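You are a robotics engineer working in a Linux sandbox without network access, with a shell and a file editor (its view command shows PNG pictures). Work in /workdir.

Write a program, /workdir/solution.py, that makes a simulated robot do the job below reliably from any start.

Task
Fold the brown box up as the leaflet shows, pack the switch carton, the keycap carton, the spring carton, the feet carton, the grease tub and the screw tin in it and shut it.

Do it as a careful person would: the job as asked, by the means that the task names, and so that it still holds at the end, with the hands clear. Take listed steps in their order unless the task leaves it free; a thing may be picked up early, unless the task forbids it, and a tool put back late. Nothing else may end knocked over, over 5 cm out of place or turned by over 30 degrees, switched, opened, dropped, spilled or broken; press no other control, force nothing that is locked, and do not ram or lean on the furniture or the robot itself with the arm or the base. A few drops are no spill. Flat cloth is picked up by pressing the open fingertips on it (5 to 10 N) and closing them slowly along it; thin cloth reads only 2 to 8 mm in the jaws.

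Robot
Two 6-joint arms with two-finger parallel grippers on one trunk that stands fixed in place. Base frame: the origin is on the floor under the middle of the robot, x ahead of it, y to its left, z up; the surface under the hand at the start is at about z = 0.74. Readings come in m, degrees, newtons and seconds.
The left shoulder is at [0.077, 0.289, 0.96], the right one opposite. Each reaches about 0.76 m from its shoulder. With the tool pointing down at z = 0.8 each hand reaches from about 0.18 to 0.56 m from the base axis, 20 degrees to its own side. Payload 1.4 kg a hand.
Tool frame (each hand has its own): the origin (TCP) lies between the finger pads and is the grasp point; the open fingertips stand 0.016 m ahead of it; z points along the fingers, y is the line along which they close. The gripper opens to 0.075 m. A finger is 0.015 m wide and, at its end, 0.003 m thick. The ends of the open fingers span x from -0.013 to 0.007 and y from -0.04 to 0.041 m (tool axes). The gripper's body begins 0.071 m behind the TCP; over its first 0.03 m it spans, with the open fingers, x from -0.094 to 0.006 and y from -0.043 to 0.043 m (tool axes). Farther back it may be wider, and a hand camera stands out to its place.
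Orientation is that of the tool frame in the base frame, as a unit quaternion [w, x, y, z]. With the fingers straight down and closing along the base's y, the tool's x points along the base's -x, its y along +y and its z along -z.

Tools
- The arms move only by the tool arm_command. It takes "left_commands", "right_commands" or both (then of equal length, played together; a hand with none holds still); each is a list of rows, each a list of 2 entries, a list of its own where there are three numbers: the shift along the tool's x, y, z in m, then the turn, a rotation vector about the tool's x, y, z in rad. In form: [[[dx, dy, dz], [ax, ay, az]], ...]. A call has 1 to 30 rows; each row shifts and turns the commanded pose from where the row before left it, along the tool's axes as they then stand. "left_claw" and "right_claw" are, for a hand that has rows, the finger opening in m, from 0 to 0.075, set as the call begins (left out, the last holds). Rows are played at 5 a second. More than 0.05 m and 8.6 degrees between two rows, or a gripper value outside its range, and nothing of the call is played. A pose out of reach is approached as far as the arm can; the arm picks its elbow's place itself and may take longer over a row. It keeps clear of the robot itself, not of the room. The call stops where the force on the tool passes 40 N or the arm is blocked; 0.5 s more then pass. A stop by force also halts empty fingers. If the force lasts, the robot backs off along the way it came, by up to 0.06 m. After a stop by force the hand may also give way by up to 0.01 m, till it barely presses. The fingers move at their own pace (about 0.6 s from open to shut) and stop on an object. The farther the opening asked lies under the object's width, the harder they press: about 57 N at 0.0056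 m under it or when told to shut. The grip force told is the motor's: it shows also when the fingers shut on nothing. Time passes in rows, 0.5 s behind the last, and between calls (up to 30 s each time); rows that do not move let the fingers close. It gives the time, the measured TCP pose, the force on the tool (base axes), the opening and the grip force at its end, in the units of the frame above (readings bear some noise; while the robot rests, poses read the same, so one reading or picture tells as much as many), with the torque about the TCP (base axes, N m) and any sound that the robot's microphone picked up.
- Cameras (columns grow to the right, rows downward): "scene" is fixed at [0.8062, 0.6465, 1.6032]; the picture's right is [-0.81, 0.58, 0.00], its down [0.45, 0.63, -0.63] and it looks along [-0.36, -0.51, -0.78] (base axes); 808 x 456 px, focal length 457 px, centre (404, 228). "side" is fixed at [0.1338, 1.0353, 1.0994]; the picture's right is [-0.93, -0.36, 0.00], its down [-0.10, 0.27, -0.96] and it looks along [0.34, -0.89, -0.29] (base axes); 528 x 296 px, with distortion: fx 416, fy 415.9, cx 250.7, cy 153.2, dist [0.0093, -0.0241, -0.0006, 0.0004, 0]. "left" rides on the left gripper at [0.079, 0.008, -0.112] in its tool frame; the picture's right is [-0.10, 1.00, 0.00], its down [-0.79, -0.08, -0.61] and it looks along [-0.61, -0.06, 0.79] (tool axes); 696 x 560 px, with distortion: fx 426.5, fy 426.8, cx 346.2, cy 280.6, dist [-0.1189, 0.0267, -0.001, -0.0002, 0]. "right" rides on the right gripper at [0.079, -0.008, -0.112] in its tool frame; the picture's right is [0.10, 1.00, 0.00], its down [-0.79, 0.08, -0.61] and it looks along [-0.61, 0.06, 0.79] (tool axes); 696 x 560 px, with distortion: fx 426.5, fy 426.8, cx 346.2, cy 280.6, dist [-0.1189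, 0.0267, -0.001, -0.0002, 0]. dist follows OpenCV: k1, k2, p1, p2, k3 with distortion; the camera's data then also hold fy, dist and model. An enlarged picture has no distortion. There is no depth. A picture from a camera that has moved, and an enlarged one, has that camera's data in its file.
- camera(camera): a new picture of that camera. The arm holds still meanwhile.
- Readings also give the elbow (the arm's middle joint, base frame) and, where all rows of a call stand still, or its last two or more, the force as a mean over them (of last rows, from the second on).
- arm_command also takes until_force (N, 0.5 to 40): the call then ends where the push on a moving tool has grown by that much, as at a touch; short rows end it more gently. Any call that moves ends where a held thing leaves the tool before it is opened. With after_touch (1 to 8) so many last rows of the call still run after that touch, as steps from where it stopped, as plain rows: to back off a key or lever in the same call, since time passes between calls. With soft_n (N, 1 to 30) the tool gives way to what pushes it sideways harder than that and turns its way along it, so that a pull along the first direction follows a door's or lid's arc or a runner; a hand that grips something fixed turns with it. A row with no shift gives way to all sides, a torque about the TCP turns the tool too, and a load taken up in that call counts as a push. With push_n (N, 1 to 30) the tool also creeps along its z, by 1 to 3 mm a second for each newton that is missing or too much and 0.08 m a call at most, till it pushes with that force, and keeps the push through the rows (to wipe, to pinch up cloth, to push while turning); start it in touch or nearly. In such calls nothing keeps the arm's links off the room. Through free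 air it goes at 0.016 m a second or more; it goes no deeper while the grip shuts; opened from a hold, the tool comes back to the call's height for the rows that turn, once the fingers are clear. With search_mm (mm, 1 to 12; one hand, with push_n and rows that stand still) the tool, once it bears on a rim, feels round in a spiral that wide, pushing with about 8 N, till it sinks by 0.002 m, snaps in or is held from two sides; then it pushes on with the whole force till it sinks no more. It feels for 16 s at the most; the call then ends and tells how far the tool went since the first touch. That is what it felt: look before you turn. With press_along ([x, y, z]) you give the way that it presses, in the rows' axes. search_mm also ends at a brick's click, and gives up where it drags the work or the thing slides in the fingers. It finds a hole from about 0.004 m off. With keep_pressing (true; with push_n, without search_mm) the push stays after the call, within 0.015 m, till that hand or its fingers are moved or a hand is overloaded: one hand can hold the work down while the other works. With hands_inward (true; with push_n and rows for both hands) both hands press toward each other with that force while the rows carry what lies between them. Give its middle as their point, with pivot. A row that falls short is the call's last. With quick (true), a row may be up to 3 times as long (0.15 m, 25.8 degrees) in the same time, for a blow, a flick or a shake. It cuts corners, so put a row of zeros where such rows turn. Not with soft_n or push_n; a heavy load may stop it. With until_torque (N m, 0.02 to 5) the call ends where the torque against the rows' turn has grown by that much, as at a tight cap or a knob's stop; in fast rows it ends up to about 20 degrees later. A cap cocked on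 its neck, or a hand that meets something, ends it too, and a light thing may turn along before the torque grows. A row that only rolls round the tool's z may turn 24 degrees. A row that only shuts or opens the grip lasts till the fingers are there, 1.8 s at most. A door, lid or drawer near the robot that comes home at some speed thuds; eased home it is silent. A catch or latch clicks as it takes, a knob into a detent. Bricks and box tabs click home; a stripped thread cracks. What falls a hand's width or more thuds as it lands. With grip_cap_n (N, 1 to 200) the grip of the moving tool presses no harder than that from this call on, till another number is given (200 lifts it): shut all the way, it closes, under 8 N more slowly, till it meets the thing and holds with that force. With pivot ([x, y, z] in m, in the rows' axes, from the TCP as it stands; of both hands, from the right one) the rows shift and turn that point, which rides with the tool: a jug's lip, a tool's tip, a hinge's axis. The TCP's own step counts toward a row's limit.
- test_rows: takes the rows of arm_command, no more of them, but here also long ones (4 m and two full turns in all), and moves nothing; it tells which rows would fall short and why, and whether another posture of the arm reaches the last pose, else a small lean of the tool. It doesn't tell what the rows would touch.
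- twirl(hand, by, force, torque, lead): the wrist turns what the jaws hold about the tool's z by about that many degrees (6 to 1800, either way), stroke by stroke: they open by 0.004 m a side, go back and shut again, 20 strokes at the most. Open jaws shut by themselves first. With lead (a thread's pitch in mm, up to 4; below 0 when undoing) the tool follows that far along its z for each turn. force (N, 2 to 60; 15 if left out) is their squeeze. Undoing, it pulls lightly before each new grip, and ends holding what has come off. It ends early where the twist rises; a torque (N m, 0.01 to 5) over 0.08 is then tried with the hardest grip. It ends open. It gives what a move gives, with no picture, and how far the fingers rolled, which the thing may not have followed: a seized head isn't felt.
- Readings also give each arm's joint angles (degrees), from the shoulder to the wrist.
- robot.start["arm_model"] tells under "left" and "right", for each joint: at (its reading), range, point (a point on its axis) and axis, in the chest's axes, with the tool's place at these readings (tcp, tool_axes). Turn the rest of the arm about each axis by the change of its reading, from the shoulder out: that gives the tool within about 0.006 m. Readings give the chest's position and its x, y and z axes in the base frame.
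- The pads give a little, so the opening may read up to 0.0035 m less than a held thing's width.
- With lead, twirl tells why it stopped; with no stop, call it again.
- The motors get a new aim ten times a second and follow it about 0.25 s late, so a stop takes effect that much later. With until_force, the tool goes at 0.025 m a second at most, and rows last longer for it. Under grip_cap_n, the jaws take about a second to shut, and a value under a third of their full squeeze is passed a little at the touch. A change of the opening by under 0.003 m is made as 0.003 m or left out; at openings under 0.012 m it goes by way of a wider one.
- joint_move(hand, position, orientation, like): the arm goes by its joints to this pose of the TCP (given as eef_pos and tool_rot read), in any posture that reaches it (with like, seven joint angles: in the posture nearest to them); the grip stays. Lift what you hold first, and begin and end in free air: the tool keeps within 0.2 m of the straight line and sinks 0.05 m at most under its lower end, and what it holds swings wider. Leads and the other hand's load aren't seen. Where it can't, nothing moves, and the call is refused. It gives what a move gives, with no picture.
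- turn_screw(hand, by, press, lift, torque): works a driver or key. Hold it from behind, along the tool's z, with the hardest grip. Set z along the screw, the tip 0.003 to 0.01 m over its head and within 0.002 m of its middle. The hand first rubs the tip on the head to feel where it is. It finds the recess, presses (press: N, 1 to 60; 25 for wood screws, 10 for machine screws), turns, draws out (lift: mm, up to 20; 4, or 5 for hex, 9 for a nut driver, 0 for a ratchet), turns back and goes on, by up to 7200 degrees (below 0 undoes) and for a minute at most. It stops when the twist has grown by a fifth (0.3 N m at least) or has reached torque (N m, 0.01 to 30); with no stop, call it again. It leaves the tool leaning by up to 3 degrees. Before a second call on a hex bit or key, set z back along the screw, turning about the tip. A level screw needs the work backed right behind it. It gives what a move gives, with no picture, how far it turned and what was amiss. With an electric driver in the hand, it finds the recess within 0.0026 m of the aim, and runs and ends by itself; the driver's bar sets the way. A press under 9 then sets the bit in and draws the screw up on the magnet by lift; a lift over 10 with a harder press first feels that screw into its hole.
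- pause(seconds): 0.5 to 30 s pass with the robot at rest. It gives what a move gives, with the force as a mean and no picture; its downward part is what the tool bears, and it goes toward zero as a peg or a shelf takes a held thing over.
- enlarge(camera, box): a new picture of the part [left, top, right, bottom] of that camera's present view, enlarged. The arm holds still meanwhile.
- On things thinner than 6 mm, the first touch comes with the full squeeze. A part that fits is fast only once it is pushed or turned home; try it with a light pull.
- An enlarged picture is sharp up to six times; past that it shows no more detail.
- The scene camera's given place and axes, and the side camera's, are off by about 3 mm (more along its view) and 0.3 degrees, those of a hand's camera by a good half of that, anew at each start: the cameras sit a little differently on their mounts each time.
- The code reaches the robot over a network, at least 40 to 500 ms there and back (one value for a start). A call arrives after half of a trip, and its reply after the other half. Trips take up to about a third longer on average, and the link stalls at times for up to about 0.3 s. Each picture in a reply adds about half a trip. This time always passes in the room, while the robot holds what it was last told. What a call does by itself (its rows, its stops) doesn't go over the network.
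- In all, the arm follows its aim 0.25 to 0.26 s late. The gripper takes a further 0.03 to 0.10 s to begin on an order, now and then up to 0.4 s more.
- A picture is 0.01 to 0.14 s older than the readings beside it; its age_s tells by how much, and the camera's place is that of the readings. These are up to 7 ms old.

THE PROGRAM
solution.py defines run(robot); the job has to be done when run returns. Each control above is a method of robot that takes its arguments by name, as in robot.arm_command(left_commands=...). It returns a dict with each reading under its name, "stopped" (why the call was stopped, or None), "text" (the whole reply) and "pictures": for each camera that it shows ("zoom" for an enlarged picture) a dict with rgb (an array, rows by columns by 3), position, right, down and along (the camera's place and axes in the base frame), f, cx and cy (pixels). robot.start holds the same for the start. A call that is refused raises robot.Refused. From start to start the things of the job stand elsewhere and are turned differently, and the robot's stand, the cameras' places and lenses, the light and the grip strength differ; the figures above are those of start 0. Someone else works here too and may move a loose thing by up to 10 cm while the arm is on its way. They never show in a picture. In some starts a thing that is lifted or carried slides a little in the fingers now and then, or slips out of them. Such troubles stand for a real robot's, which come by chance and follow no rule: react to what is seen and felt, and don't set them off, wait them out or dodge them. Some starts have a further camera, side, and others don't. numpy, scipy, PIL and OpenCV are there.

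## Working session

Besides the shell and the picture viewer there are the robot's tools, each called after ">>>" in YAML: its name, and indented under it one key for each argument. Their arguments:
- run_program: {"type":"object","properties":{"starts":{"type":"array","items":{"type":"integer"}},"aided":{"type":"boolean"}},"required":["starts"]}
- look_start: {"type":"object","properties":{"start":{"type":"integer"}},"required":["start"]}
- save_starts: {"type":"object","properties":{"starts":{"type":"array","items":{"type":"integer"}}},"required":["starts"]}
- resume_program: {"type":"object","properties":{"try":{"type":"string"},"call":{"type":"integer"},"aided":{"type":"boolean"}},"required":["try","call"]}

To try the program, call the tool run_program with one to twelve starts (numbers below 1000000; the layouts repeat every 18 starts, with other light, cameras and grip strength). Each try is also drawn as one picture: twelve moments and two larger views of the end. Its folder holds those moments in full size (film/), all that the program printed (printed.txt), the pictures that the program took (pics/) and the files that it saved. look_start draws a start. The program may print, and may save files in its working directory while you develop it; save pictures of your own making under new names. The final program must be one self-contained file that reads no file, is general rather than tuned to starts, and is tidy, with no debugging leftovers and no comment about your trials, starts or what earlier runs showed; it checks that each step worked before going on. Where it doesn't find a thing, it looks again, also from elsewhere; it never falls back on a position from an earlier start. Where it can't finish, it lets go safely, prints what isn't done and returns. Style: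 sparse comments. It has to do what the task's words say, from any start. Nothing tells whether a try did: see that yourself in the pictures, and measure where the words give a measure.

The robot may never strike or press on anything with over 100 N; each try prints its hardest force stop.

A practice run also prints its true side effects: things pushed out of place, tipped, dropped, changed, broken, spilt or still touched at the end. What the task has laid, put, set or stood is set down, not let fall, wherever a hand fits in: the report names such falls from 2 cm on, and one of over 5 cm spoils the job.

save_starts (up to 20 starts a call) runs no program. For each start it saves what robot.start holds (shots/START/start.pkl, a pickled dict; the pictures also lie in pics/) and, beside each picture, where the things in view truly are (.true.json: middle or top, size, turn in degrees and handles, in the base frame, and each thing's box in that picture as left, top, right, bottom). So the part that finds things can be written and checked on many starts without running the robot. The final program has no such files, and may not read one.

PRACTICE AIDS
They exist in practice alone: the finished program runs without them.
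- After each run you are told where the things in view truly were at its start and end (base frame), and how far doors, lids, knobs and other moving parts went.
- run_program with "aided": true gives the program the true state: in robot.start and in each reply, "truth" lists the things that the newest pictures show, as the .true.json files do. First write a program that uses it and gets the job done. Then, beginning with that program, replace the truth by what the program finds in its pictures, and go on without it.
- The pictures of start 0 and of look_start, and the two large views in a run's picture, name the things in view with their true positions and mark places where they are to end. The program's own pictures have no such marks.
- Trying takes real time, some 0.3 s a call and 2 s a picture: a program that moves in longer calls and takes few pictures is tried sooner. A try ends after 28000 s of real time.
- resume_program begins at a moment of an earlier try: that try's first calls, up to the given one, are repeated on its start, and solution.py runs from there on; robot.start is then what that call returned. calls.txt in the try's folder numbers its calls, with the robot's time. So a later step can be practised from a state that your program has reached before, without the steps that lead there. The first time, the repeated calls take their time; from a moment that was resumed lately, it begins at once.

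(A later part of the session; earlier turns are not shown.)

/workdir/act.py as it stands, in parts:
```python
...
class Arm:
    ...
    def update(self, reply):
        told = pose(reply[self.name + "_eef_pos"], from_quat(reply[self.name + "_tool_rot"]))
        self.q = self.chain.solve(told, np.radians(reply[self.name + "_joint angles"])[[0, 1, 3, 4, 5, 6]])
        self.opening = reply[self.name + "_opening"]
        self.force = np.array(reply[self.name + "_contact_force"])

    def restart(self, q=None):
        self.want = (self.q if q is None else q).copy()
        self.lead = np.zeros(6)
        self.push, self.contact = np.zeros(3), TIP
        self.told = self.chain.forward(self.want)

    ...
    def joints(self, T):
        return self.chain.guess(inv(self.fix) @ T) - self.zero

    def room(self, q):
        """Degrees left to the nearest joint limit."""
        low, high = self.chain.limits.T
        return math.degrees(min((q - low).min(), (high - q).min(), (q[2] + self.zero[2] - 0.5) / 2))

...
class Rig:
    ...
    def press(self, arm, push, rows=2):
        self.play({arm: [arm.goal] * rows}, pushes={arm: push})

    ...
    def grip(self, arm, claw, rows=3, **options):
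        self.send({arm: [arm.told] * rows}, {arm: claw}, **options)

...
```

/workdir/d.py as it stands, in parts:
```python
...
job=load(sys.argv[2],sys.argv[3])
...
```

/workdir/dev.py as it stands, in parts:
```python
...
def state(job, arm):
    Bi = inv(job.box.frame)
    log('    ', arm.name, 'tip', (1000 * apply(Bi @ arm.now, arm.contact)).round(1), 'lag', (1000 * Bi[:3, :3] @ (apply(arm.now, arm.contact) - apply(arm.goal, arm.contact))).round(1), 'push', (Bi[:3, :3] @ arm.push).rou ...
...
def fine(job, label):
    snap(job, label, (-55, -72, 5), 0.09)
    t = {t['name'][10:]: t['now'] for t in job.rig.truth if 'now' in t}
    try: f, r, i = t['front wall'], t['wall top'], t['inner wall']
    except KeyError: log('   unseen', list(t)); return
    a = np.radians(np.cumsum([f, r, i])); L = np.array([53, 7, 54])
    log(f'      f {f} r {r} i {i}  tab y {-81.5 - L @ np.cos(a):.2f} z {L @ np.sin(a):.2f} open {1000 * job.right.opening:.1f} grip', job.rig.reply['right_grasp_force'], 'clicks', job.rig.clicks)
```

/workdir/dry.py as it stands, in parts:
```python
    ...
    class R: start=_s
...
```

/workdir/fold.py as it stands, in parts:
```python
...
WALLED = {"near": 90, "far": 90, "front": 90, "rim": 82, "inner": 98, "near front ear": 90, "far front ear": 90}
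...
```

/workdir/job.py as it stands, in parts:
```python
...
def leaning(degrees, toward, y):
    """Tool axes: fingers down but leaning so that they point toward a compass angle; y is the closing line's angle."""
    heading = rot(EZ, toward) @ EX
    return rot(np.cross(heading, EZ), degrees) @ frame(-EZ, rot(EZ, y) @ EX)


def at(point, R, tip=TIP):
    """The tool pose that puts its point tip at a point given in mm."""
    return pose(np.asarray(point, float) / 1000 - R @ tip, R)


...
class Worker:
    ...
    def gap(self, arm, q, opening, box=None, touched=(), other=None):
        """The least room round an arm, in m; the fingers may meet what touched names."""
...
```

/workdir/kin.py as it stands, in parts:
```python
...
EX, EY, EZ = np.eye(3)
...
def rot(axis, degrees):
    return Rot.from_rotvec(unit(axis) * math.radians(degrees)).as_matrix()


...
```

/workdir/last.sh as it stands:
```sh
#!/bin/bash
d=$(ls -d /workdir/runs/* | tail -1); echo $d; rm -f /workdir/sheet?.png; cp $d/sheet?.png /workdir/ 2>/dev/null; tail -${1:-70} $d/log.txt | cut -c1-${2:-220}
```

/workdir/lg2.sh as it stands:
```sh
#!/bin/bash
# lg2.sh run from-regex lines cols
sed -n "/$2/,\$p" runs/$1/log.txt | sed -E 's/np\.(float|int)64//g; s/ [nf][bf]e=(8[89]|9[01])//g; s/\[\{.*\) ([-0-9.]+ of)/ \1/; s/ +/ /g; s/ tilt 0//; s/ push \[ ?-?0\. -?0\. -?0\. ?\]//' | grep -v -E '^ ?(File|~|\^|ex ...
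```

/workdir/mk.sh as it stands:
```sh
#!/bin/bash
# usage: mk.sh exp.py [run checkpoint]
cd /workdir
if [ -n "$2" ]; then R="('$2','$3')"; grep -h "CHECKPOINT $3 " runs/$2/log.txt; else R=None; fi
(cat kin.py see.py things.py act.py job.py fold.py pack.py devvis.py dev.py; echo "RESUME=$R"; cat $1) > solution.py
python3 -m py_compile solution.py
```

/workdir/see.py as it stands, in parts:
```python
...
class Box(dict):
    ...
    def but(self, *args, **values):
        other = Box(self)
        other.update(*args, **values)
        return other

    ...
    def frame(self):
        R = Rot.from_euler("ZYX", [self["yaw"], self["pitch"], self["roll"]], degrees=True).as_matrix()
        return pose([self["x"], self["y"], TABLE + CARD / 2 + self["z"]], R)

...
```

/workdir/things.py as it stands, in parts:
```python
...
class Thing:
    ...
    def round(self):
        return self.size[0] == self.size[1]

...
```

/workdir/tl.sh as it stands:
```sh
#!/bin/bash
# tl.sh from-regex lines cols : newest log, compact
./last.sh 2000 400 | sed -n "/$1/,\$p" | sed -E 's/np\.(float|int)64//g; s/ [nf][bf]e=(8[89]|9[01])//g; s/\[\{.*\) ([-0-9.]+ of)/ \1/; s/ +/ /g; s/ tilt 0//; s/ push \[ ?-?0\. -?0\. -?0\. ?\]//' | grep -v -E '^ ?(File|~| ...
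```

```bash
cd /workdir && sed -n '57,148p;185,294p' act.py; grep -n "grip_cap_n\|^ *4[3-5][0-9]" runs/073_start0/calls.txt | cut -c1-150 | sed -n '1,45p' | tail -32
```

```text
class Arm:
    """One arm: what it reads, what it was told, and how its true pose differs from both."""

    def __init__(self, name, start):
        self.name = name
        self.chain = Chain(start["arm_model"][name], pose(start["chest position"], np.array(start["chest axes"]).T))
        self.zero = np.zeros(6)
        self.fix = np.eye(4)
        self.claw = OPEN
        self.adrift = False
        self.load = np.zeros((0, 3))
        self.update(start)
        self.mount = inv(self.chain.forward(self.q)) @ View(start["pictures"][name]).told
        self.restart()

    def update(self, reply):
        told = pose(reply[self.name + "_eef_pos"], from_quat(reply[self.name + "_tool_rot"]))
        self.q = self.chain.solve(told, np.radians(reply[self.name + "_joint angles"])[[0, 1, 3, 4, 5, 6]])
        self.opening = reply[self.name + "_opening"]
        self.force = np.array(reply[self.name + "_contact_force"])

    def restart(self, q=None):
        self.want = (self.q if q is None else q).copy()
        self.lead = np.zeros(6)
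        self.push, self.contact = np.zeros(3), TIP
        self.told = self.chain.forward(self.want)

    def true(self, q):
        return self.fix @ self.chain.forward(q + self.zero)

    @property
    def now(self):
        return self.true(self.q)

    @property
    def goal(self):
        return self.true(self.want)

    def joints(self, T):
        return self.chain.guess(inv(self.fix) @ T) - self.zero

    def room(self, q):
        """Degrees left to the nearest joint limit."""
        low, high = self.chain.limits.T
        return math.degrees(min((q - low).min(), (high - q).min(), (q[2] + self.zero[2] - 0.5) / 2))

    def plan(self, path):
        """The joints for each pose of a path, which may also hold joints."""
        out = []
        for T in path:
            if T.ndim == 1:
                out.append(T)
                continue
            q = self.joints(T)
            if self.room(q) < 0.5:
                raise Trouble(f"the {self.name} hand can't reach {np.round(T[:3, 3], 3)}")
            out.append(self.chain.solve(inv(self.fix) @ T, q + self.zero) - self.zero)
        return out

    def lag(self):
        """How far each joint trails its aim; the shoulder's friction grows with the reach."""
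        wrist = apply(self.chain.links(self.want)[3], self.chain.points[3])
        reach = np.linalg.norm((wrist - self.chain.points[0])[:2])
        return np.radians([0.22, np.interp(reach, [0.22, 0.48], [0.35, 1.05]), 0.5, 0.4, 0.38, 0.42])

    def aim(self):
        """The pose to command: the wanted joints, led by their lag and bent by the wanted push."""
        T, J = self.chain.jacobian(self.want + self.zero)
        torque = J.T @ np.r_[self.push, np.cross(T[:3, :3] @ self.contact, self.push)]
        T = self.chain.forward(np.clip(self.want + self.lead + torque / STIFFNESS, *(self.chain.limits + [0.01, -0.01]).T))
        clear = apply(T, BODY) - PLATFORM
        return shifted(T, -EX * min(0, 0.003 + clear[clear[:, 2] < 0, 0].min(initial=0)))

    def give(self, way):
        """How far the touching point gives for each newton along a way."""
        T, J = self.chain.jacobian(self.want + self.zero)
        J = J[:3] + np.cross(J[3:].T, T[:3, :3] @ self.contact).T
        return J / STIFFNESS @ J.T @ way

    def missing(self, way):
        """The push along a way that would make up for how far the touching point trails its goal."""
        return way @ (apply(self.goal, self.contact) - apply(self.now, self.contact)) / (way @ self.give(way))

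    def bow(self):
        """How far the aim lies from the wanted pose."""
        return np.linalg.norm(self.aim()[:3, 3] - self.chain.forward(self.want)[:3, 3])

    def advance(self, q, push):
        lag = self.lag()
        self.lead = np.clip(self.lead + 2 * (q - self.want), -lag, lag)
        self.want, self.push = q, np.array(push, float)
        return self.aim()
    def call(self, control, **arguments):
        try:
            reply = getattr(self.robot, control)(**arguments)
        except self.robot.Refused as refusal:
            for arm in self.arms.values():
                arm.restart()
                arm.adrift = True
            raise Trouble(f"a call was refused: {refusal}") from refusal
        if "left_eef_pos" in reply:
            self.reply = reply
            self.clicks += sum(line.count("click") for line in reply["text"].splitlines() if line.startswith("heard"))
            for arm in self.arms.values():
                arm.update(reply)
        return reply

    def send(self, aims, claws, **options):
        """Plays commanded poses, a list for each moving arm."""
        for arm, claw in claws.items():
            arm.claw = claw
        arguments = {arm.name + "_claw": float(claw) for arm, claw in claws.items()}
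        aims = list(zip(*[[(arm, T) for T in poses] for arm, poses in aims.items()]))
        while aims:
            rows, reached = {arm: [] for arm, _ in aims[0]}, []
            while aims and len(reached) < 30:
                n = max(len(line(arm.told, T, 0.048, 8.3)) for arm, T in aims[0])
                reached.append([(arm, between(arm.told, T, 1 / n)) for arm, T in aims[0]])
                for arm, T in reached[-1]:
                    d, arm.told = inv(arm.told) @ T, T
                    rows[arm].append([d[:3, 3].tolist(), rotvec(d[:3, :3]).tolist()])
                del aims[:n == 1]
            reply = self.call("arm_command", **{arm.name + "_commands": rows[arm] for arm in rows}, **arguments, **options)
            arguments = {}
            short = [max(float(m) / 0.012, float(degrees) / 6) for m, degrees in re.findall(SHORTFALL, reply["text"])]
            parted = re.search(PARTING, reply["stopped"] or "")
            # Open jaws that only lean on the card may lose touch with it for a moment.
            harmless = parted and self.arms[parted[2]].claw > 0
            for arm in rows:
                arm.adrift |= bool(reply["stopped"] or short)
                if harmless:
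                    arm.told = arm.chain.forward(arm.q)
                elif reply["stopped"] or max(short, default=0) > 1:
                    arm.restart()
            if harmless:
                aims = reached[min(int(parted[1]), len(reached)) - 1:] + aims
            elif reply["stopped"] or max(short, default=0) > 1:
                raise Trouble(f"a move was stopped: {reply['stopped'] or 'out of reach'}")

    def play(self, paths, claws=None, pushes=None, **options):
        """Follows a list of true poses with each arm in paths, a pose a row.

        pushes gives an arm's force on the work: one to ramp to, or one for each row."""
        claws, pushes = claws or {}, pushes or {}
        plans = {arm: arm.plan(path) for arm, path in paths.items()}
        plans.update({arm: [arm.want] for arm in list(claws) + list(pushes) if arm not in plans})
        n = max(map(len, plans.values()))
        for arm, plan in plans.items():
            push = np.array(pushes.get(arm, arm.push), float)
            push = list(np.linspace(arm.push, push, len(plan) + 1)[1:] if push.ndim == 1 else push)
            plans[arm] = list(zip(plan + plan[-1:] * (n - len(plan)), push + push[-1:] * (n - len(push))))
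        aims = {arm: [] for arm in plans}
        for i in range(n):
            for arm, plan in plans.items():
                aims[arm].append(arm.advance(*plan[i]))
            # A long call whose aim lies far beyond the touch would count as a blocked arm.
            if i == n - 1 or any(len(aims[arm]) > 1 and arm.bow() > 0.048 for arm in plans):
                self.send(aims, claws, **options)
                aims, claws = {arm: [] for arm in plans}, {}

    def move(self, arm, *goals, step=0.03, degrees=7.0, claw=None, push=None, **options):
        path = [arm.goal]
        for T in goals:
            path += line(path[-1], T, step, degrees)
        self.play({arm: path[1:]}, {} if claw is None else {arm: claw}, {} if push is None else {arm: push}, **options)

    def press(self, arm, push, rows=2):
        self.play({arm: [arm.goal] * rows}, pushes={arm: push})

    def track(self, arm, T, ways, claw=None, share=0.0):
        """One step against the card's spring; along each of ways (direction, least, most) the push grows by what was missing.

        The other hand pushes back with a share of that."""
        push = sum(way * np.clip(way @ arm.push + 0.6 * arm.missing(way), least, most) for way, least, most in ways)
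        other, pushes = self.arms[OTHER[arm.name]], {arm: push}
        if share:
            pushes[other] = np.r_[-share * push[:2], other.push[2]]
        self.play({arm: [T]}, {} if claw is None else {arm: claw}, pushes)

    def grip(self, arm, claw, rows=3, **options):
        self.send({arm: [arm.told] * rows}, {arm: claw}, **options)

    def settle(self, arm, within=0.0008, tries=4):
        """In free air: works off what the joints' friction has left."""
        for _ in range(tries):
            if np.linalg.norm(apply(arm.now, arm.contact) - apply(arm.goal, arm.contact)) < within:
                break
            miss = arm.want - arm.q
            way = np.sign(miss) * (np.abs(miss) > 0.001)
            held = (arm.lead + miss) * way
            arm.lead = np.where(way == 0, arm.lead, way * np.maximum(held, 0.6 * arm.lag()))
            self.send({arm: [arm.aim()] * 2}, {})

    def swing(self, arm, T):
        """By the joints, through free air; also tells the arm its aim afresh."""
        q = arm.plan([T])[0]
        aim = arm.chain.forward(q)
        self.call("joint_move", hand=arm.name, position=aim[:3, 3].tolist(), orientation=to_quat(aim[:3, :3]),
                  like=np.degrees(np.insert(q, 2, 0)).tolist())
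        arm.restart(q)
        arm.adrift = False

430:430 892.2 s arm_command
431:431 893.9 s arm_command
432:432 895.4 s arm_command
433:433 897.0 s arm_command
434:434 898.5 s arm_command
435:435 900.1 s arm_command
436:436 904.7 s arm_command
437:437 907.0 s arm_command
438:438 908.7 s arm_command
439:439 910.2 s arm_command
440:440 910.5 s enlarge
441:441 912.6 s arm_command
442:442 913.9 s arm_command
443:443 914.9 s arm_command
444:444 916.2 s arm_command
445:445 916.5 s enlarge
446:446 922.8 s arm_command
447:447 924.7 s arm_command
448:448 926.4 s arm_command
449:449 927.6 s arm_command
450:450 928.7 s arm_command
451:451 929.9 s arm_command
452:452 931.0 s arm_command
453:453 932.2 s arm_command
454:454 933.5 s arm_command
455:455 935.1 s arm_command
456:456 936.0 s arm_command
457:457 936.2 s enlarge
458:458 937.7 s arm_command
459:459 938.9 s arm_command
```

```bash
cd /workdir && cat > e81.py <<'E'
def experiment(job):
    self = job; rig, arm = job.rig, job.right
    for a in rig.arms.values(): a.update(rig.robot.start); a.restart()
    fine(job, 'in')
    rig.grip(arm, 0.0, 6, grip_cap_n=8); state(self, arm)
    for F in (12, 18, 24, 30):
        rig.press(arm, -F * EZ, 4); state(self, arm); fine(job, f'F {F}')
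    rig.press(arm, 0 * EZ, 4); state(self, arm); fine(job, 'free')
    rig.grip(arm, 0.012, 6, grip_cap_n=200); fine(job, '12')
    rig.grip(arm, 0.024, 6); fine(job, '24')
E
./mk.sh e81.py 074_start0 in
```

```text
CHECKPOINT in call 440
```

>>> resume_program:
  try: "073_start0"
  call: 440
  aided: true

```text
start 0: the program ran to its end; ended at 911 s after 1 calls; force stops 0; side effects: parcel front is still touched; parcel inner is still touched; picture: runs/075_start0/film.png
truly, at the start (base frame, m): brown box middle [0.454, 0.197, 0.741], turned -13.0 degrees; switch carton middle [0.376, -0.094, 0.762], turned -89.0 degrees; brown box inside top [0.455, 0.199, 0.743], turned -13.0 degrees; keycap carton middle [0.473, -0.173, 0.763], turned -89.0 degrees; spring carton middle [0.566, -0.091, 0.761], turned -89.0 degrees; feet carton middle [0.378, -0.174, 0.761], turned -89.0 degrees; grease tub middle [0.471, -0.093, 0.762], turned -89.0 degrees; screw tin middle [0.568, -0.171, 0.761], turned -89.0 degrees; brown box left front ear middle [0.306, 0.12, 0.741], turned to -0.0 degrees (shut 90.0, open 0.0); brown box front wall middle [0.431, 0.091, 0.741], turned to -0.0 degrees (shut 90.0, open 0.0); brown box wall top middle [0.424, 0.062, 0.741], turned to -0.0 degrees (shut 90.0, open 0.0); brown box left side middle [0.329, 0.225, 0.741], turned to 0.0 degrees (shut 90.0, open 0.0); brown box inner wall middle [0.418, 0.034, 0.741], turned to -0.0 degrees (shut 90.0, open 0.0); spare parts board middle [0.472, -0.133, 0.746], turned -89.0 degrees; brown box left back ear middle [0.353, 0.33, 0.741], turned to 0.0 degrees (shut 90.0, open 0.0); brown box right front ear middle [0.556, 0.064, 0.741], turned to -0.0 degrees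 (shut 90.0, open 0.0)
truly, at the end (base frame, m): brown box middle [0.396, 0.112, 0.743], turned 1.0 degrees; switch carton middle [0.376, -0.094, 0.762], turned -89.0 degrees; brown box inside top [0.396, 0.113, 0.744], turned 1.0 degrees; keycap carton middle [0.473, -0.173, 0.763], turned -89.0 degrees; spring carton middle [0.566, -0.091, 0.761], turned -89.0 degrees; feet carton middle [0.378, -0.174, 0.761], turned -89.0 degrees; grease tub middle [0.471, -0.093, 0.762], turned -89.0 degrees; screw tin middle [0.568, -0.171, 0.761], turned -89.0 degrees; brown box front wall middle [0.397, 0.03, 0.768], turned to 90.3 degrees (shut 90.0, open 0.0); brown box inner wall middle [0.397, 0.036, 0.771], turned to 115.8 degrees (shut 90.0, open 0.0); brown box wall top middle [0.397, 0.033, 0.796], turned to 64.0 degrees (shut 90.0, open 0.0); brown box left front ear middle [0.324, 0.032, 0.769], turned to 89.8 degrees (shut 90.0, open 0.0); brown box right front ear middle [0.47, 0.034, 0.769], turned to 89.8 degrees (shut 90.0, open 0.0); brown box left side middle [0.293, 0.11, 0.769], turned to 88.4 degrees (shut 90.0, open 0.0); brown box right side middle [0.498, 0.112, 0.769], turned to 88.2 degrees (shut 90.0, open 0.0); brown box left back ear middle [0.322, 0.189, 0.771], turned to 88.7 degrees (shut 90.0, open 0.0)
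truly, parts that move: brown box left front ear turns from 90 (shut) to 0 (open) degrees: -0 at the start, -0 to 90.1 on the way, 89.8 at the end; brown box front wall turns from 90 (shut) to 0 (open) degrees: -0 at the start, -0.5 to 90.5 on the way, 90.3 at the end; brown box wall top turns from 90 (shut) to 0 (open) degrees: -0 at the start, -1.8 to 76.8 on the way, 64 at the end; brown box left side turns from 90 (shut) to 0 (open) degrees: 0 at the start, 0 to 92 on the way, 88.4 at the end; brown box inner wall turns from 90 (shut) to 0 (open) degrees: -0 at the start, -0 to 115.8 on the way, 115.8 at the end; brown box left back ear turns from 90 (shut) to 0 (open) degrees: 0 at the start, 0 to 88.8 on the way, 88.7 at the end; brown box right front ear turns from 90 (shut) to 0 (open) degrees: -0 at the start, -0 to 90.1 on the way, 89.8 at the end; brown box left lid wing turns from 90 (shut) to 0 (open) degrees: 0.5 at the start, 0.5 to 0.5 on the way, 0.5 at the end
FAILED
```

```bash
cd /workdir && ./tl.sh '.' 60 170 | grep -v '^\['
```

```text
/workdir/runs/075_start0
 fine(job, 'in')
 log(f' f {f} r {r} i {i} tab y {-81.5 - L @ np.cos(a):.2f} z {L @ np.sin(a):.2f} open {1000 * job.right.opening:.1f} grip', job.rig.reply['right_grasp_force'], 'clicks',
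TypeError: 'NoneType' object is not subscriptable
```

```bash
cd /workdir && sed -i "s/    fine(job, 'in')$/    rig.reply = rig.robot.start; fine(job, 'in')/" e81.py && ./mk.sh e81.py 074_start0 in
```

```text
CHECKPOINT in call 440
```

>>> resume_program:
  try: "073_start0"
  call: 440
  aided: true

```text
start 0: the program ran to its end; ended at 935 s after 20 calls; force stops 0; side effects: parcel front is still touched; parcel inner is still touched; picture: runs/076_start0/film.png
truly, at the start (base frame, m): brown box middle [0.454, 0.197, 0.741], turned -13.0 degrees; switch carton middle [0.376, -0.094, 0.762], turned -89.0 degrees; brown box inside top [0.455, 0.199, 0.743], turned -13.0 degrees; keycap carton middle [0.473, -0.173, 0.763], turned -89.0 degrees; spring carton middle [0.566, -0.091, 0.761], turned -89.0 degrees; feet carton middle [0.378, -0.174, 0.761], turned -89.0 degrees; grease tub middle [0.471, -0.093, 0.762], turned -89.0 degrees; screw tin middle [0.568, -0.171, 0.761], turned -89.0 degrees; brown box left front ear middle [0.306, 0.12, 0.741], turned to -0.0 degrees (shut 90.0, open 0.0); brown box front wall middle [0.431, 0.091, 0.741], turned to -0.0 degrees (shut 90.0, open 0.0); brown box wall top middle [0.424, 0.062, 0.741], turned to -0.0 degrees (shut 90.0, open 0.0); brown box left side middle [0.329, 0.225, 0.741], turned to 0.0 degrees (shut 90.0, open 0.0); brown box inner wall middle [0.418, 0.034, 0.741], turned to -0.0 degrees (shut 90.0, open 0.0); spare parts board middle [0.472, -0.133, 0.746], turned -89.0 degrees; brown box left back ear middle [0.353, 0.33, 0.741], turned to 0.0 degrees (shut 90.0, open 0.0); brown box right front ear middle [0.556, 0.064, 0.741], turned to -0.0 degrees (shut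 90.0, open 0.0)
truly, at the end (base frame, m): brown box middle [0.391, 0.098, 0.742], turned 0.0 degrees; switch carton middle [0.376, -0.094, 0.762], turned -89.0 degrees; brown box inside top [0.391, 0.1, 0.743], turned 0.0 degrees; keycap carton middle [0.473, -0.173, 0.763], turned -89.0 degrees; spring carton middle [0.566, -0.091, 0.761], turned -89.0 degrees; feet carton middle [0.378, -0.174, 0.761], turned -89.0 degrees; grease tub middle [0.471, -0.093, 0.762], turned -89.0 degrees; screw tin middle [0.568, -0.171, 0.761], turned -89.0 degrees; brown box inner wall middle [0.392, 0.03, 0.773], turned to 99.4 degrees (shut 90.0, open 0.0); brown box front wall middle [0.392, 0.016, 0.769], turned to 88.6 degrees (shut 90.0, open 0.0); brown box wall top middle [0.392, 0.019, 0.797], turned to 63.1 degrees (shut 90.0, open 0.0); brown box right front ear middle [0.465, 0.02, 0.769], turned to 89.5 degrees (shut 90.0, open 0.0); brown box left side middle [0.289, 0.098, 0.768], turned to 88.3 degrees (shut 90.0, open 0.0); brown box right side middle [0.494, 0.099, 0.768], turned to 88.3 degrees (shut 90.0, open 0.0); brown box left back ear middle [0.318, 0.177, 0.769], turned to 88.6 degrees (shut 90.0, open 0.0); brown box right back ear middle [0.464, 0.177, 0.769], turned to 88.9 degrees (shut 90.0, open 0.0)
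truly, parts that move: brown box left front ear turns from 90 (shut) to 0 (open) degrees: -0 at the start, -0 to 89.8 on the way, 89.5 at the end; brown box front wall turns from 90 (shut) to 0 (open) degrees: -0 at the start, -0 to 90.3 on the way, 88.6 at the end; brown box wall top turns from 90 (shut) to 0 (open) degrees: -0 at the start, -0 to 69.8 on the way, 63.1 at the end; brown box left side turns from 90 (shut) to 0 (open) degrees: 0 at the start, 0 to 88.4 on the way, 88.3 at the end; brown box inner wall turns from 90 (shut) to 0 (open) degrees: -0 at the start, -0 to 115.8 on the way, 99.4 at the end; brown box left back ear turns from 90 (shut) to 0 (open) degrees: 0 at the start, 0 to 88.7 on the way, 88.6 at the end; brown box right front ear turns from 90 (shut) to 0 (open) degrees: -0 at the start, -0 to 89.8 on the way, 89.5 at the end; brown box right side turns from 90 (shut) to 0 (open) degrees: 88.2 at the start, 88.2 to 88.3 on the way, 88.3 at the end
```

```bash
cd /workdir && ./tl.sh '.' 60 170 | grep -v '^\['
```

```text
/workdir/runs/076_start0
 f 90.3 r 64.0 i 115.8 tab y -75.01 z 2.03 open 8.3 grip 57.4 clicks 0
 right tip [ -2.9 -76.2 10.6] lag [-0.4 -1. 0.2] F [0.4 1.7 0.5] open 9.1 grip 9.6
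 right tip [ -4.2 -77.4 9.2] lag [-1.6 -2.2 -1.2] push [ 0. 0. -12.] F [ 1.9 1.8 10.5] open 9.1 grip 9.9
 f 90.2 r 65.5 i 114.3 tab y -74.94 z 1.88 open 9.1 grip 9.9 clicks 0
 right tip [ -6.2 -78.9 2.8] lag [-3.6 -3.7 -7.6] push [ 0. 0. -18.] F [-1.8 0.1 14.8] open 9.1 grip 10.4
 f 90.0 r 68.5 i 111.5 tab y -74.99 z 1.57 open 9.1 grip 10.4 clicks 0
 right tip [ -7.2 -80.2 1.9] lag [-4.6 -4.9 -8.5] push [ 0. 0. -24.] F [ 1. 2.1 19.5] open 9.1 grip 9.3
 f 90.0 r 69.1 i 110.9 tab y -74.96 z 1.50 open 9.1 grip 9.3 clicks 0
 right tip [ -9. -81.8 0.5] lag [-6.4 -6.5 -9.9] push [ 0. 0. -30.] F [ 1.9 1.4 25. ] open 9.1 grip 10.2
 f 90.0 r 69.7 i 110.3 tab y -74.93 z 1.43 open 9.1 grip 10.2 clicks 0
 right tip [ -5.5 -78.2 4.6] lag [-2.9 -3. -5.7] F [ 1.4 1.1 -0.4] open 9.1 grip 10.3
 f 90.0 r 69.8 i 110.3 tab y -75.02 z 1.42 open 9.1 grip 10.3 clicks 0
 f 89.9 r 68.0 i 109.8 tab y -72.94 z 1.68 open 11.2 grip 1.4 clicks 0
 f 88.6 r 63.1 i 99.4 tab y -59.14 z 5.21 open 24.4 grip 1.6 clicks 0
```

```bash
cd /workdir && sed -n '10,210p;295,385p' job.py; cat d.py
```

```text
def leaning(degrees, toward, y):
    """Tool axes: fingers down but leaning so that they point toward a compass angle; y is the closing line's angle."""
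    heading = rot(EZ, toward) @ EX
    return rot(np.cross(heading, EZ), degrees) @ frame(-EZ, rot(EZ, y) @ EX)


def at(point, R, tip=TIP):
    """The tool pose that puts its point tip at a point given in mm."""
    return pose(np.asarray(point, float) / 1000 - R @ tip, R)


def crease(box, name):
    """A crease's frame: x across the flat panel, y along the crease from its middle, z out of the parent's inner face."""
    parent, point, axis, outline = PANELS[name]
    middle = point + axis * ((outline - point) @ axis).mean()
    return box.panels()[parent] @ pose(middle, np.column_stack([np.cross(EZ, axis), -axis, EZ]))


def width(name):
    _, point, axis, outline = PANELS[name]
    return 1000 * ((outline - point) @ np.cross(EZ, axis)).max()


def polar(r, degrees, along=0.0):
    return np.array([r * math.cos(math.radians(degrees)), along, r * math.sin(math.radians(degrees))])


def astride(degrees, lean, flip):
    """Tool axes in a crease's frame, with the fingers flat along a panel folded that far."""
    z, x = -polar(1, degrees), flip * EY
    return np.column_stack([x, np.cross(z, x), z]) @ turn_about(0 * EY, EY, math.radians(lean))[:3, :3]


def corner(lean, y=0.0):
    """The point of the fingertip that leads when the hand leans."""
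    return TIP + [-0.005 * np.clip(lean / 10, -1, 1), y / 1000, 0]


def settled(rest, held, seconds):
    """Where a crease springs back to after being held folded."""
    return max(rest, rest + (KEEP * held - SAG - rest) * (1 - math.exp(-seconds / CREEP)))


def sweep(turn):
    """About how far the hand goes when the joints turn that much."""
    return np.abs(turn * LEVERS).max()


def stride(a, b, step):
    return list(np.linspace(a, b, math.ceil(sweep(b - a) / step + 1e-9) + 1)[1:])


def card_gap(box, points, names):
    least, frames = 1.0, box.panels()
    for name in names:
        outline = PANELS[name][3]
        p = apply(inv(frames[name]), points)
        edge = np.roll(outline, -1, 0) - outline
        normal = np.c_[edge[:, 1], -edge[:, 0]] / np.linalg.norm(edge, axis=1)[:, None]
        beside = (p[:, :2] @ normal.T - (outline[:, :2] * normal).sum(1)).max(1)
        least = min(least, np.hypot(np.maximum(beside, 0), p[:, 2]).min() - CARD / 2)
    return least


class Worker:
    """Knows where the box is and keeps the arms clear of it, of the room and of each other."""

    def __init__(self, robot):
        self.rig = Rig(robot)
        self.left, self.right = self.rig.left, self.rig.right
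        self.box = Box(x=0.45, y=0.2)
        self.stock = 0.04
        self.loose, self.packed = {}, {}
        self.weight, self.holds = None, {}
        self.locked = set()
        self.chance = np.random.default_rng(0)

    def other(self, arm):
        return self.rig.arms[OTHER[arm.name]]

    def gap(self, arm, q, opening, box=None, touched=(), other=None):
        """The least room round an arm, in m; the fingers may meet what touched names."""
        box = box or self.box
        fingers, body, bones = arm.cloud(q, opening)
        hand = np.r_[fingers, body]
        other = self.other(arm).hull() if other is None else other
        gaps = [body[:, 2].min() - TABLE, fingers[:, 2].min() - TABLE + 0.014 * ("table" in touched) + ("edge" in touched),
                bones[:, 2].min() - BONE - TABLE, (hand - PLATFORM)[:, [0, 2]].max(1).min(),
                np.maximum(FAR + 0.45 * (hand[:, 2] - TABLE) - hand[:, 0], -0.08 - hand[:, 1]).min(),
                np.maximum(hand[:, 1] + 0.02, hand[:, 2] - TABLE - self.stock).min() if "board" not in touched else 1.0,
                card_gap(box, body, NAMES), card_gap(box, bones, NAMES) - BONE,
                card_gap(box, fingers, [name for name in NAMES if name not in touched]),
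                cKDTree(bones[:12]).query(body)[0].min() - BONE - 0.008]
        for tree, radius in other:
            gaps += [tree.query(hand[::4])[0].min() - radius - 0.016, tree.query(bones)[0].min() - radius - BONE - 0.02]
        gaps += [thing.gap(points) for things, points in ((self.loose, hand), (self.packed, apply(inv(box.frame), hand)))
                 for name, thing in things.items() if name not in touched]
        self.why = int(np.argmin(gaps))
        return min(gaps)

    def choose(self, options, touched, what, avoid=None):
        """The best of options (cost, arm, way, [(pose, opening, box), ...]) that is within reach and clear.

        avoid stands in for the other arm's present hull."""
        ranked = []
        for cost, arm, way, keys in options:
            room = 15.0
            for T, _, _ in keys:
                room = min(room, arm.room(arm.joints(T)))
                if room < 3:
                    break
            else:
                ranked.append((cost - 0.5 * room, len(ranked), arm, way, keys))
        best = (np.inf, None, None)
        hulls = {arm: self.other(arm).hull() if avoid is None else avoid for arm in (self.left, self.right)}
        for cost, _, arm, way, keys in sorted(ranked):
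            if cost >= best[0]:
                break
            gap = 0.012
            for T, opening, box in keys:
                gap = min(gap, self.gap(arm, arm.joints(T), opening, box, touched, hulls[arm]))
                if gap < 0.003:
                    break
            else:
                best = min(best, (cost + 1500 * (0.012 - gap), arm, way), key=lambda b: b[0])
        if best[1] is None:
            raise NoWay(f"no hand gets at {what}")
        log('choose', what, best[1].name, str(best[2])[:40], round(best[0], 1), 'of', len(ranked))
        return best[1:]

    def route(self, arm, goal, opening):
        """Postures that lead to a goal, keeping more room the farther they are from both ends."""
        other = self.other(arm).hull()
        ends = [(q, self.gap(arm, q, opening, other=other)) for q in (arm.want, goal)]
        room = min(3, arm.room(arm.want), arm.room(goal)) - 0.1

        def clear(q):
            needed = min([0.025] + [gap - 0.002 + 0.12 * sweep(q - end) for end, gap in ends])
            return arm.room(q) > room and self.gap(arm, q, opening, other=other) >= needed

        def grow(tree, q):
            way = min(tree, key=lambda way: np.linalg.norm((way[-1] - q) * LEVERS))
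            steps = list(itertools.takewhile(clear, stride(way[-1], q, 0.016)))
            tree += [way + [step] for step in steps[::-3]]
            return way + steps[-1:]

        trees, home = [[[arm.want]], [[goal]]], arm.joints(self.home(arm))
        for n in range(500):
            via = self.chance.dirichlet([0.5] * 3) @ [arm.want, goal, home] + self.chance.normal(size=6) * 0.12 / LEVERS ** 0.7
            ways = [grow(trees[n % 2], via if n else goal)]
            ways.append(grow(trees[1 - n % 2], ways[0][-1]))
            if np.allclose(ways[0][-1], ways[1][-1]):
                corners = ways[n % 2] + ways[1 - n % 2][-2::-1]
                break
        else:
            raise Trouble(f"the {arm.name} hand has no free way")
        path = [corners.pop(0)]
        while corners:
            last = next(i for i in range(len(corners))[::-1] if i == 0 or all(map(clear, stride(path[-1], corners[i], 0.016))))
            path += stride(path[-1], corners[last], 0.028) + [corners[last]]
            del corners[:last + 1]
        return path[1:]

    def travel(self, arm, T, claw=None):
        """Through free air to a pose."""
        if arm.adrift:
            self.rig.swing(arm, arm.now)
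        path = self.route(arm, arm.plan([T])[0], max(arm.claw, claw or 0))
        self.rig.play({arm: path}, {} if claw is None else {arm: claw})

    def approach(self, arm, aim, **spreads):
        """Travels to the pose and opening that aim() gives, looks at the box from there and lines up with it."""
        before = self.box
        self.travel(arm, *aim())
        self.look(arm, **spreads)
        if apart(before, self.box) > 0.02:
            raise Trouble("the box has moved")
        self.rig.move(arm, aim()[0], step=0.01)
        self.rig.settle(arm, 0.0015, 2)

    def withdraw(self, arm, by=0.045):
        """Draws the hand back along its fingers, as far as the arm can."""
        path = line(arm.goal, arm.goal @ pose(-by * EZ), 0.012)
        path = list(itertools.takewhile(lambda T: arm.room(arm.joints(T)) > 1, path))
        if path:
            self.rig.play({arm: path})

    def home(self, arm):
        return pose([0.27, 0.42, 0.96] if arm is self.left else [0.30, -0.22, 0.95], leaning(0, 0, 90))

    def vantage(self, arm, names):
        """A pose near home from which the hand's camera sees these panels above the fingers."""
        frames = self.box.panels()
        target = np.mean([apply(frames[name], PANELS[name][3]).mean(0) for name in names], 0)
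        options = []
        for up, lean, toward, turn in itertools.product((0, 0.05), (0, 15, 30, 45), range(-120, 121, 20), (0, -30, 30, -60, 60)):
            T = pose(self.home(arm)[:3, 3] + up * EZ, leaning(lean, toward, toward + 90 + turn))
            ray = unit(apply(inv(T @ arm.mount), target))
            options.append((math.degrees(math.acos(ray @ unit((0, -0.33, 1)))) - 60 * up, arm, T, [(T, OPEN, self.box)]))
        return self.choose(options, (), "a place to look from")[1]

    def overview(self, room=1.7):
        corners = np.concatenate([apply(T, PANELS[name][3]) for name, T in self.box.panels().items()])
        middle = (corners.min(0) + corners.max(0)) / 2
        return self.rig.picture("scene", middle, room * np.linalg.norm(corners - middle, axis=1).max())

    def look(self, *arms, afar=False, **spreads):
        """Finds the box and its creases anew, given how unsure they are; corrects the arms' idea of their poses, too.

        With afar, each of the arms first goes to where its camera shows the whole box."""
        free = {name: 2 for name in NAMES[1:] if self.box[name] and name not in self.locked}
        free.update(dict(x=0.006, y=0.006, yaw=2.0), **spreads)
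        for grasp in self.holds.values():
            free.pop(grasp.name, None)
        place = {key: free[key] for key in PLACE if key in free}
        sure = [name for name in NAMES if all(free.get(crease, 0) < 8 for crease in lineage(name))]
        views, loose = [self.overview(1.7 + 0.4 * afar)], [None]
        box, report = fit(views, self.box, place, loose, (20, 12, 8, 5, 3, 2), sure)
        if share(report, sure) < 0.55:
            other, found = fit(views, seek_box(views[0], self.box, 0.11, 30), place, loose, (8, 5, 3, 2), sure)
            if share(found, sure) > 0.55 and tally(found, sure)[0] > max(40, 1.2 * tally(report, sure)[0]):
                box = other
            elif share(report, sure) < 0.4:
                box = self.box
        for arm in arms:
            if afar:
                self.travel(arm, self.vantage(arm, spreads))
            arm.fix = np.eye(4)
            views.append(self.rig.picture(arm.name))
            loose.append((0.002, 0.5, arm.now[:3, 3]))
        starts = [view.T for view in views]
        self.box, report = fit_folds(views, box, free, loose)
        astray = {name: 10 for name in NAMES if free.get(name, 8) < 8
                  and tally(report, offspring(name))[1] > 12 and share(report, offspring(name)) < 0.35}
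        if astray:
            log('astray', astray)
            for view, T in zip(views, starts):
                view.T = T
            self.box, report = fit_folds(views, box, dict(free, **astray), loose)
        for arm, view, start in zip(arms, views[1:], starts[1:]):
            arm.fix = view.T @ inv(start)
        check(self, views, report, spreads, arms[0] if arms else None)
        if tally(report)[1] > 30 and share(report) < 0.35:
            self.box = box
            raise Trouble("the box doesn't look as expected")
        return report

    def weigh(self, arm, spots, force, avoid=None):
        """Holds the box down by pressing shut fingers on it at one of the spots (panel, x, y in mm), clear of avoid."""
        def tool(way, lift=0.0):
            (_, x, y), *angles = way
            return self.box.frame @ at((x, y, 1.5 + lift), leaning(*angles))

        touched = [spot[0] for spot in spots] + ["table"]
        if self.weight is arm:
            if self.gap(arm, arm.q, 0, touched=touched, other=avoid) > 0.005:
                return
            self.unweigh()
        away = apply(self.box.frame, np.r_[spots[0][1:], 0] / 1000) - arm.chain.points[0]
        heading = round(math.degrees(math.atan2(away[1], away[0])) - self.box["yaw"])
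        ways = itertools.product(spots, (0, 15, 25, 35, 45), heading + np.array([0, -30, 30, -60, 60]), heading + np.arange(-180, 180, 45))
        options = [(2 * spots.index(way[0]) + 0.1 * abs(way[1] - 25), arm, way, [(tool(way, lift), 0, self.box) for lift in (0, 40)])
                   for way in ways]
        way = self.choose(options, touched, "a place to hold the box down", avoid)[1]
        arm.contact = TIP
        self.travel(arm, tool(way, 40), 0.0)
        self.rig.move(arm, tool(way, 8), tool(way), step=0.008)
        self.rig.press(arm, -min(force, 0.05 / np.linalg.norm(arm.give(EZ))) * EZ, 4)
        self.weight = arm

    def unweigh(self):
        arm, self.weight = self.weight, None
        if arm:
            self.rig.press(arm, 0 * EZ, 4)
            self.rig.move(arm, shifted(arm.goal, 0.04 * EZ), step=0.015)

    def rest(self, arm):
        """Takes an arm out of the way, to where it hides least of the box from the scene camera."""
        if self.weight is arm:
            self.unweigh()
        scene, s = self.rig.fixed["scene"], 1 if arm is self.left else -1
        uv = scene.pixels(edge_points(self.box)[0])

        def cost(option):
            scene.hidden[:] = 0
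            scene.hide(arm.solids(arm.joints(option[1])))
            return option[0] - scene.shows(uv).mean()

        places = [(0.0, self.home(arm)), (0.02, pose([0.06, s * 0.53, 0.96], leaning(0, 0, 90 + 90 * s))),
                  (0.2, pose([0.22, s * 0.16, 0.99], leaning(0, 0, 90 - 40 * s)))]
        places = [place for place in places if self.gap(arm, arm.joints(place[1]), arm.claw) > 0.03] or places
        self.travel(arm, min(places, key=cost)[1])
from dry import *
exec(open(sys.argv[1]).read())
job=load(sys.argv[2],sys.argv[3])
try: experiment(job)
except Trouble as e: print('TROUBLE',e)
```

```bash
cd /workdir && cat > e82.py <<'E'
def experiment(job):
    self = job; L, R = job.left, job.right
    for st in ((0.39, 0.115, 1), (0.385, 0.11, -6), (0.39, 0.12, 15)):
      self.box = self.box.but(x=st[0], y=st[1], yaw=st[2]); B = self.box.frame
      for along in (0, 30, 60):
        for flip in (1, -1):
          def tool(slant): return B @ at((along, -78, 12), rot(EY, slant) @ frame(-EZ, flip * EY))
          rooms = {s: round(R.room(R.joints(tool(s)))) for s in range(-30, 21, 10)}
          ok = [s for s in rooms if rooms[s] > 5]
          if not ok: print(st, along, flip, 'none'); continue
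          for slant in {max(ok), max(rooms, key=lambda s: min(rooms[s], 15) + 0.01 * s)}:
            hull = R.hull([tool(slant)])
            res = []
            for x, lean, toward, y in itertools.product((-88, -70), (0, 10, 20, 30), range(-180, 180, 45), range(-180, 180, 30)):
                if lean == 0 and toward: continue
                T = B @ at((x, -77, 57), leaning(lean, toward, y)); q = L.joints(T)
                if L.room(q) < 5: continue
                res.append((lean, -round(1000 * self.gap(L, q, 0, None, list(WALLED), hull)), x, toward, y))
            print(st, along, flip, slant, rooms[slant], [min([r for r in res if r[0] == l], default=None) for l in (0, 10, 20, 30)])
E
time python3 d.py e82.py 074_start0 in
```

```text
(0.39, 0.115, 1) 0 1 0 12 [(0, 14, -88, 0, -60), (10, 13, -88, 0, 0), (20, 12, -88, 0, -30), (30, 8, -88, 45, -60)]
(0.39, 0.115, 1) 0 1 -10 21 [(0, 25, -88, 0, -60), (10, 13, -88, 0, -30), (20, 13, -88, -45, -60), (30, 13, -88, -90, 150)]
(0.39, 0.115, 1) 0 -1 none
(0.39, 0.115, 1) 30 1 -10 16 [(0, 14, -88, 0, -60), (10, 13, -70, 0, -30), (20, 12, -88, 45, -60), (30, 6, -88, 45, -60)]
(0.39, 0.115, 1) 30 -1 none
(0.39, 0.115, 1) 60 1 -20 19 [(0, 14, -88, 0, -60), (10, 13, -88, 0, 0), (20, 11, -88, 45, -60), (30, 3, -88, 45, -90)]
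(0.39, 0.115, 1) 60 1 -10 8 [(0, 13, -88, 0, -30), (10, 3, -88, 45, -60), (20, -5, -88, 0, -60), (30, -10, -88, 45, -90)]
(0.39, 0.115, 1) 60 -1 none
(0.385, 0.11, -6) 0 1 0 17 [(0, 14, -88, 0, -60), (10, 12, -70, 45, -30), (20, 11, -88, 45, 0), (30, 9, -88, 45, -30)]
(0.385, 0.11, -6) 0 1 10 8 [(0, 12, -88, 0, -30), (10, 10, -88, 0, -60), (20, 0, -88, 45, -60), (30, -2, -70, 45, -60)]
(0.385, 0.11, -6) 0 -1 none
(0.385, 0.11, -6) 30 1 0 11 [(0, 13, -88, 0, -30), (10, 6, -88, 45, -60), (20, 0, -88, 45, -60), (30, -1, -70, 45, -60)]
(0.385, 0.11, -6) 30 1 -10 20 [(0, 14, -88, 0, -60), (10, 13, -70, 0, -30), (20, 12, -88, 45, -60), (30, 11, -88, -45, -60)]
(0.385, 0.11, -6) 30 -1 none
(0.385, 0.11, -6) 60 1 -20 22 [(0, 14, -88, 0, -60), (10, 13, -88, 0, 0), (20, 11, -88, 45, -60), (30, 9, -88, 0, 0)]
(0.385, 0.11, -6) 60 1 -10 14 [(0, 13, -88, 0, -30), (10, 3, -88, 45, -60), (20, 0, -88, 45, -60), (30, -4, -88, 0, 0)]
(0.385, 0.11, -6) 60 -1 none
(0.39, 0.12, 15) 0 1 -10 16 [(0, 42, -88, 0, -60), (10, 14, -88, -45, -60), (20, 13, -88, -45, -60), (30, 12, -88, -45, -90)]
(0.39, 0.12, 15) 0 -1 none
(0.39, 0.12, 15) 30 1 -20 20 [(0, 43, -88, 0, -90), (10, 15, -88, -45, -60), (20, 14, -88, -45, -60), (30, 13, -88, -45, -90)]
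(0.39, 0.12, 15) 30 1 -10 8 [(0, 28, -88, 0, -90), (10, 14, -88, -45, -90), (20, 9, -88, 0, -90), (30, 1, -88, 0, -90)]
(0.39, 0.12, 15) 30 -1 none
(0.39, 0.12, 15) 60 1 -30 23 [(0, 47, -88, 0, -60), (10, 14, -88, -45, -60), (20, 13, -88, 0, -60), (30, 12, -88, 0, -90)]
(0.39, 0.12, 15) 60 1 -20 13 [(0, 30, -88, 0, -90), (10, 14, -88, -45, -60), (20, 4, -88, 0, -90), (30, -1, -88, 0, -90)]
(0.39, 0.12, 15) 60 -1 none
real	0m32.468s
user	0m32.017s
sys	0m0.156s
```

```bash
cd /workdir && cat > e82.py <<'E'
def experiment(job):
    self = job; L, R = job.left, job.right
    for st in ((0.39, 0.115, 1), (0.39, 0.125, 12)):
      self.box = self.box.but(x=st[0], y=st[1], yaw=st[2]); B = self.box.frame
      for along in (0, -15, -40):
          def tool(slant): return B @ at((along, -78, 12), rot(EY, slant) @ frame(-EZ, EY))
          for slant in (-20, -30, -40):
            hull = R.hull([tool(slant)])
            res = []
            for x, lean, toward, y in itertools.product((88, 70), (0, 10, 20), range(-180, 180, 45), range(-180, 180, 30)):
                if lean == 0 and toward: continue
                T = B @ at((x, -77, 57), leaning(lean, toward, y)); q = L.joints(T)
                if L.room(q) < 5: continue
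                res.append((lean, -round(1000 * self.gap(L, q, 0, None, list(WALLED), hull)), x, toward, y, round(L.room(q))))
            q = R.joints(tool(slant))
            print(st, along, slant, round(R.room(q)), round(1000 * self.gap(R, q, 0.028, None, list(WALLED) + ['base', 'table'])), self.why, [min([r for r in res if r[0] == l], default=None) for l in (0, 10, 20)])
E
time python3 d.py e82.py 074_start0 in; ./lg2.sh 073_start2 'choose the inner wall' 7 150;  ./lg2.sh 074_start0 'choose the inner wall' 9 150
```

```text
(0.39, 0.115, 1) 0 -20 28 25 5 [(0, 11, 88, 0, 150, 13), (10, 5, 88, -135, 150, 9), (20, 4, 88, -135, -180, 8)]
(0.39, 0.115, 1) 0 -30 33 21 5 [(0, -1, 88, 0, 150, 13), (10, -7, 88, -135, 150, 9), (20, -10, 88, -135, -180, 8)]
(0.39, 0.115, 1) 0 -40 38 17 6 [(0, -14, 88, 0, 150, 13), (10, -22, 88, -135, 150, 9), (20, -24, 88, -135, -180, 8)]
(0.39, 0.115, 1) -15 -20 30 24 5 [(0, 2, 88, 0, 150, 13), (10, -8, 88, -135, 150, 9), (20, -7, 88, -135, -180, 8)]
(0.39, 0.115, 1) -15 -30 35 21 5 [(0, -13, 88, 0, 150, 13), (10, -21, 88, -135, 150, 9), (20, -24, 88, -135, -180, 8)]
(0.39, 0.115, 1) -15 -40 39 17 6 [(0, -26, 88, 0, 150, 13), (10, -36, 88, -135, 150, 9), (20, -37, 88, -135, -180, 8)]
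(0.39, 0.115, 1) -40 -20 32 24 5 [(0, -21, 88, 0, 150, 13), (10, -31, 88, -135, 150, 9), (20, -31, 88, -135, -180, 8)]
(0.39, 0.115, 1) -40 -30 37 19 3 [(0, -35, 88, 0, 150, 13), (10, -44, 88, -135, 150, 9), (20, -45, 88, -135, -180, 8)]
(0.39, 0.115, 1) -40 -40 41 8 3 [(0, -49, 88, 0, 150, 13), (10, -52, 88, -135, 150, 9), (20, -53, 88, -135, -180, 8)]
(0.39, 0.125, 12) 0 -20 25 25 1 [(0, 14, 88, 0, -30, 11), (10, 5, 88, -135, 150, 14), (20, -3, 88, -135, 150, 11)]
(0.39, 0.125, 12) 0 -30 32 24 1 [(0, -1, 88, 0, 150, 16), (10, -7, 88, -135, 150, 14), (20, -15, 88, -135, 150, 11)]
(0.39, 0.125, 12) 0 -40 38 15 5 [(0, -14, 88, 0, 150, 16), (10, -22, 88, -135, 150, 14), (20, -32, 88, -135, 150, 11)]
(0.39, 0.125, 12) -15 -20 28 25 1 [(0, 2, 88, 0, 150, 16), (10, -8, 88, -135, 150, 14), (20, -15, 88, -135, 150, 11)]
(0.39, 0.125, 12) -15 -30 34 24 1 [(0, -13, 88, 0, 150, 16), (10, -21, 88, -135, 150, 14), (20, -30, 88, -135, 150, 11)]
(0.39, 0.125, 12) -15 -40 40 12 5 [(0, -26, 88, 0, 150, 16), (10, -36, 88, -135, 150, 14), (20, -46, 88, -135, 150, 11)]
(0.39, 0.125, 12) -40 -20 31 25 1 [(0, -19, 88, 0, 150, 16), (10, -30, 88, -135, 150, 14), (20, -39, 88, -135, 150, 11)]
(0.39, 0.125, 12) -40 -30 37 20 5 [(0, -35, 88, 0, 150, 16), (10, -44, 88, -135, 150, 14), (20, -52, 88, -135, 150, 11)]
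(0.39, 0.125, 12) -40 -40 42 7 5 [(0, -49, 88, 0, 150, 16), (10, -53, 88, -135, 150, 14), (20, -52, 70, -135, 150, 16)]
choose the inner wall right (0, -10, 1) -6.5 of 11
look 353 0.80/197 0.62/124 [1.5 0.7 2.3] err 2.1 -2.3 -0.9 front=47/48 rim=-0/1 inner=6/1
 right tip [ 0.9 -47.3 51.4] lag [0.9 0.7 2.2] push [ 0. -0.3 -5.4] F [ 0.2 -1.3 6.4] open 45.2 grip 1.1
[12] 195 | x 0.3887 y 0.1152 yaw 2.3 z 0.741 rim=83 inner=15 front=90 near=88 nfe=94 ffe=92
 right tip [ -0.4 -47.5 30.4] lag [-0.4 1.8 0.2] push [-0. -0.4 -3. ] F [-1.8 -1.1 3.4] open 36.7 grip 0.9
[13] 225 | x 0.3884 y 0.1149 yaw 2.2 z 0.743 tilt 1 inner=43 rim=91 front=88 near=89
 right tip [ -0.6 -53.6 24.5] lag [-0.6 0.8 3.9] push [-0. -0.9 -3. ] F [-1.2 -0.5 4.8] open 30.4 grip 1.7
choose the inner wall right (0, -10, 1) -5.8 of 10
look 382 0.64/276 0.62/125 [ 2.3 -0.4 0.7] err -6.2 10.4 1.9 front=51/50 rim=2/-0 inner=-3/-1 nfe=85/90
 right tip [ 2.5 -49.1 53.2] lag [ 2.5 -1.5 3.9] push [-0. 0.4 -5.5] F [-1.1 -2.4 7. ] open 46.0 grip 0.2
[1] 195 | x 0.4026 y 0.1052 yaw -0.5 z 0.741 rim=73 inner=24 front=90 near=92
 right tip [ -0.2 -47.8 25.4] lag [-0.2 1.5 -4.8] push [-0. 0. -3.] F [-2.4 -1.2 1.2] open 36.7 grip 1.4
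[2] 225 | x 0.4026 y 0.1052 yaw -0.5 z 0.741 inner=51 front=88 rim=88 near=92
 right tip [ 0.2 -54.2 22.5] lag [0.2 0.2 2. ] push [-0. -0.3 -1.8] F [-1.2 -1.6 2.7] open 29.6 grip 1.8
CHECKPOINT rolled call 430
[3] rolled | x 0.4031 y 0.1059 yaw -0.0 z 0.741 inner=110 front=90 rim=70 near=92
real	0m15.327s
user	0m15.136s
sys	0m0.145s
```

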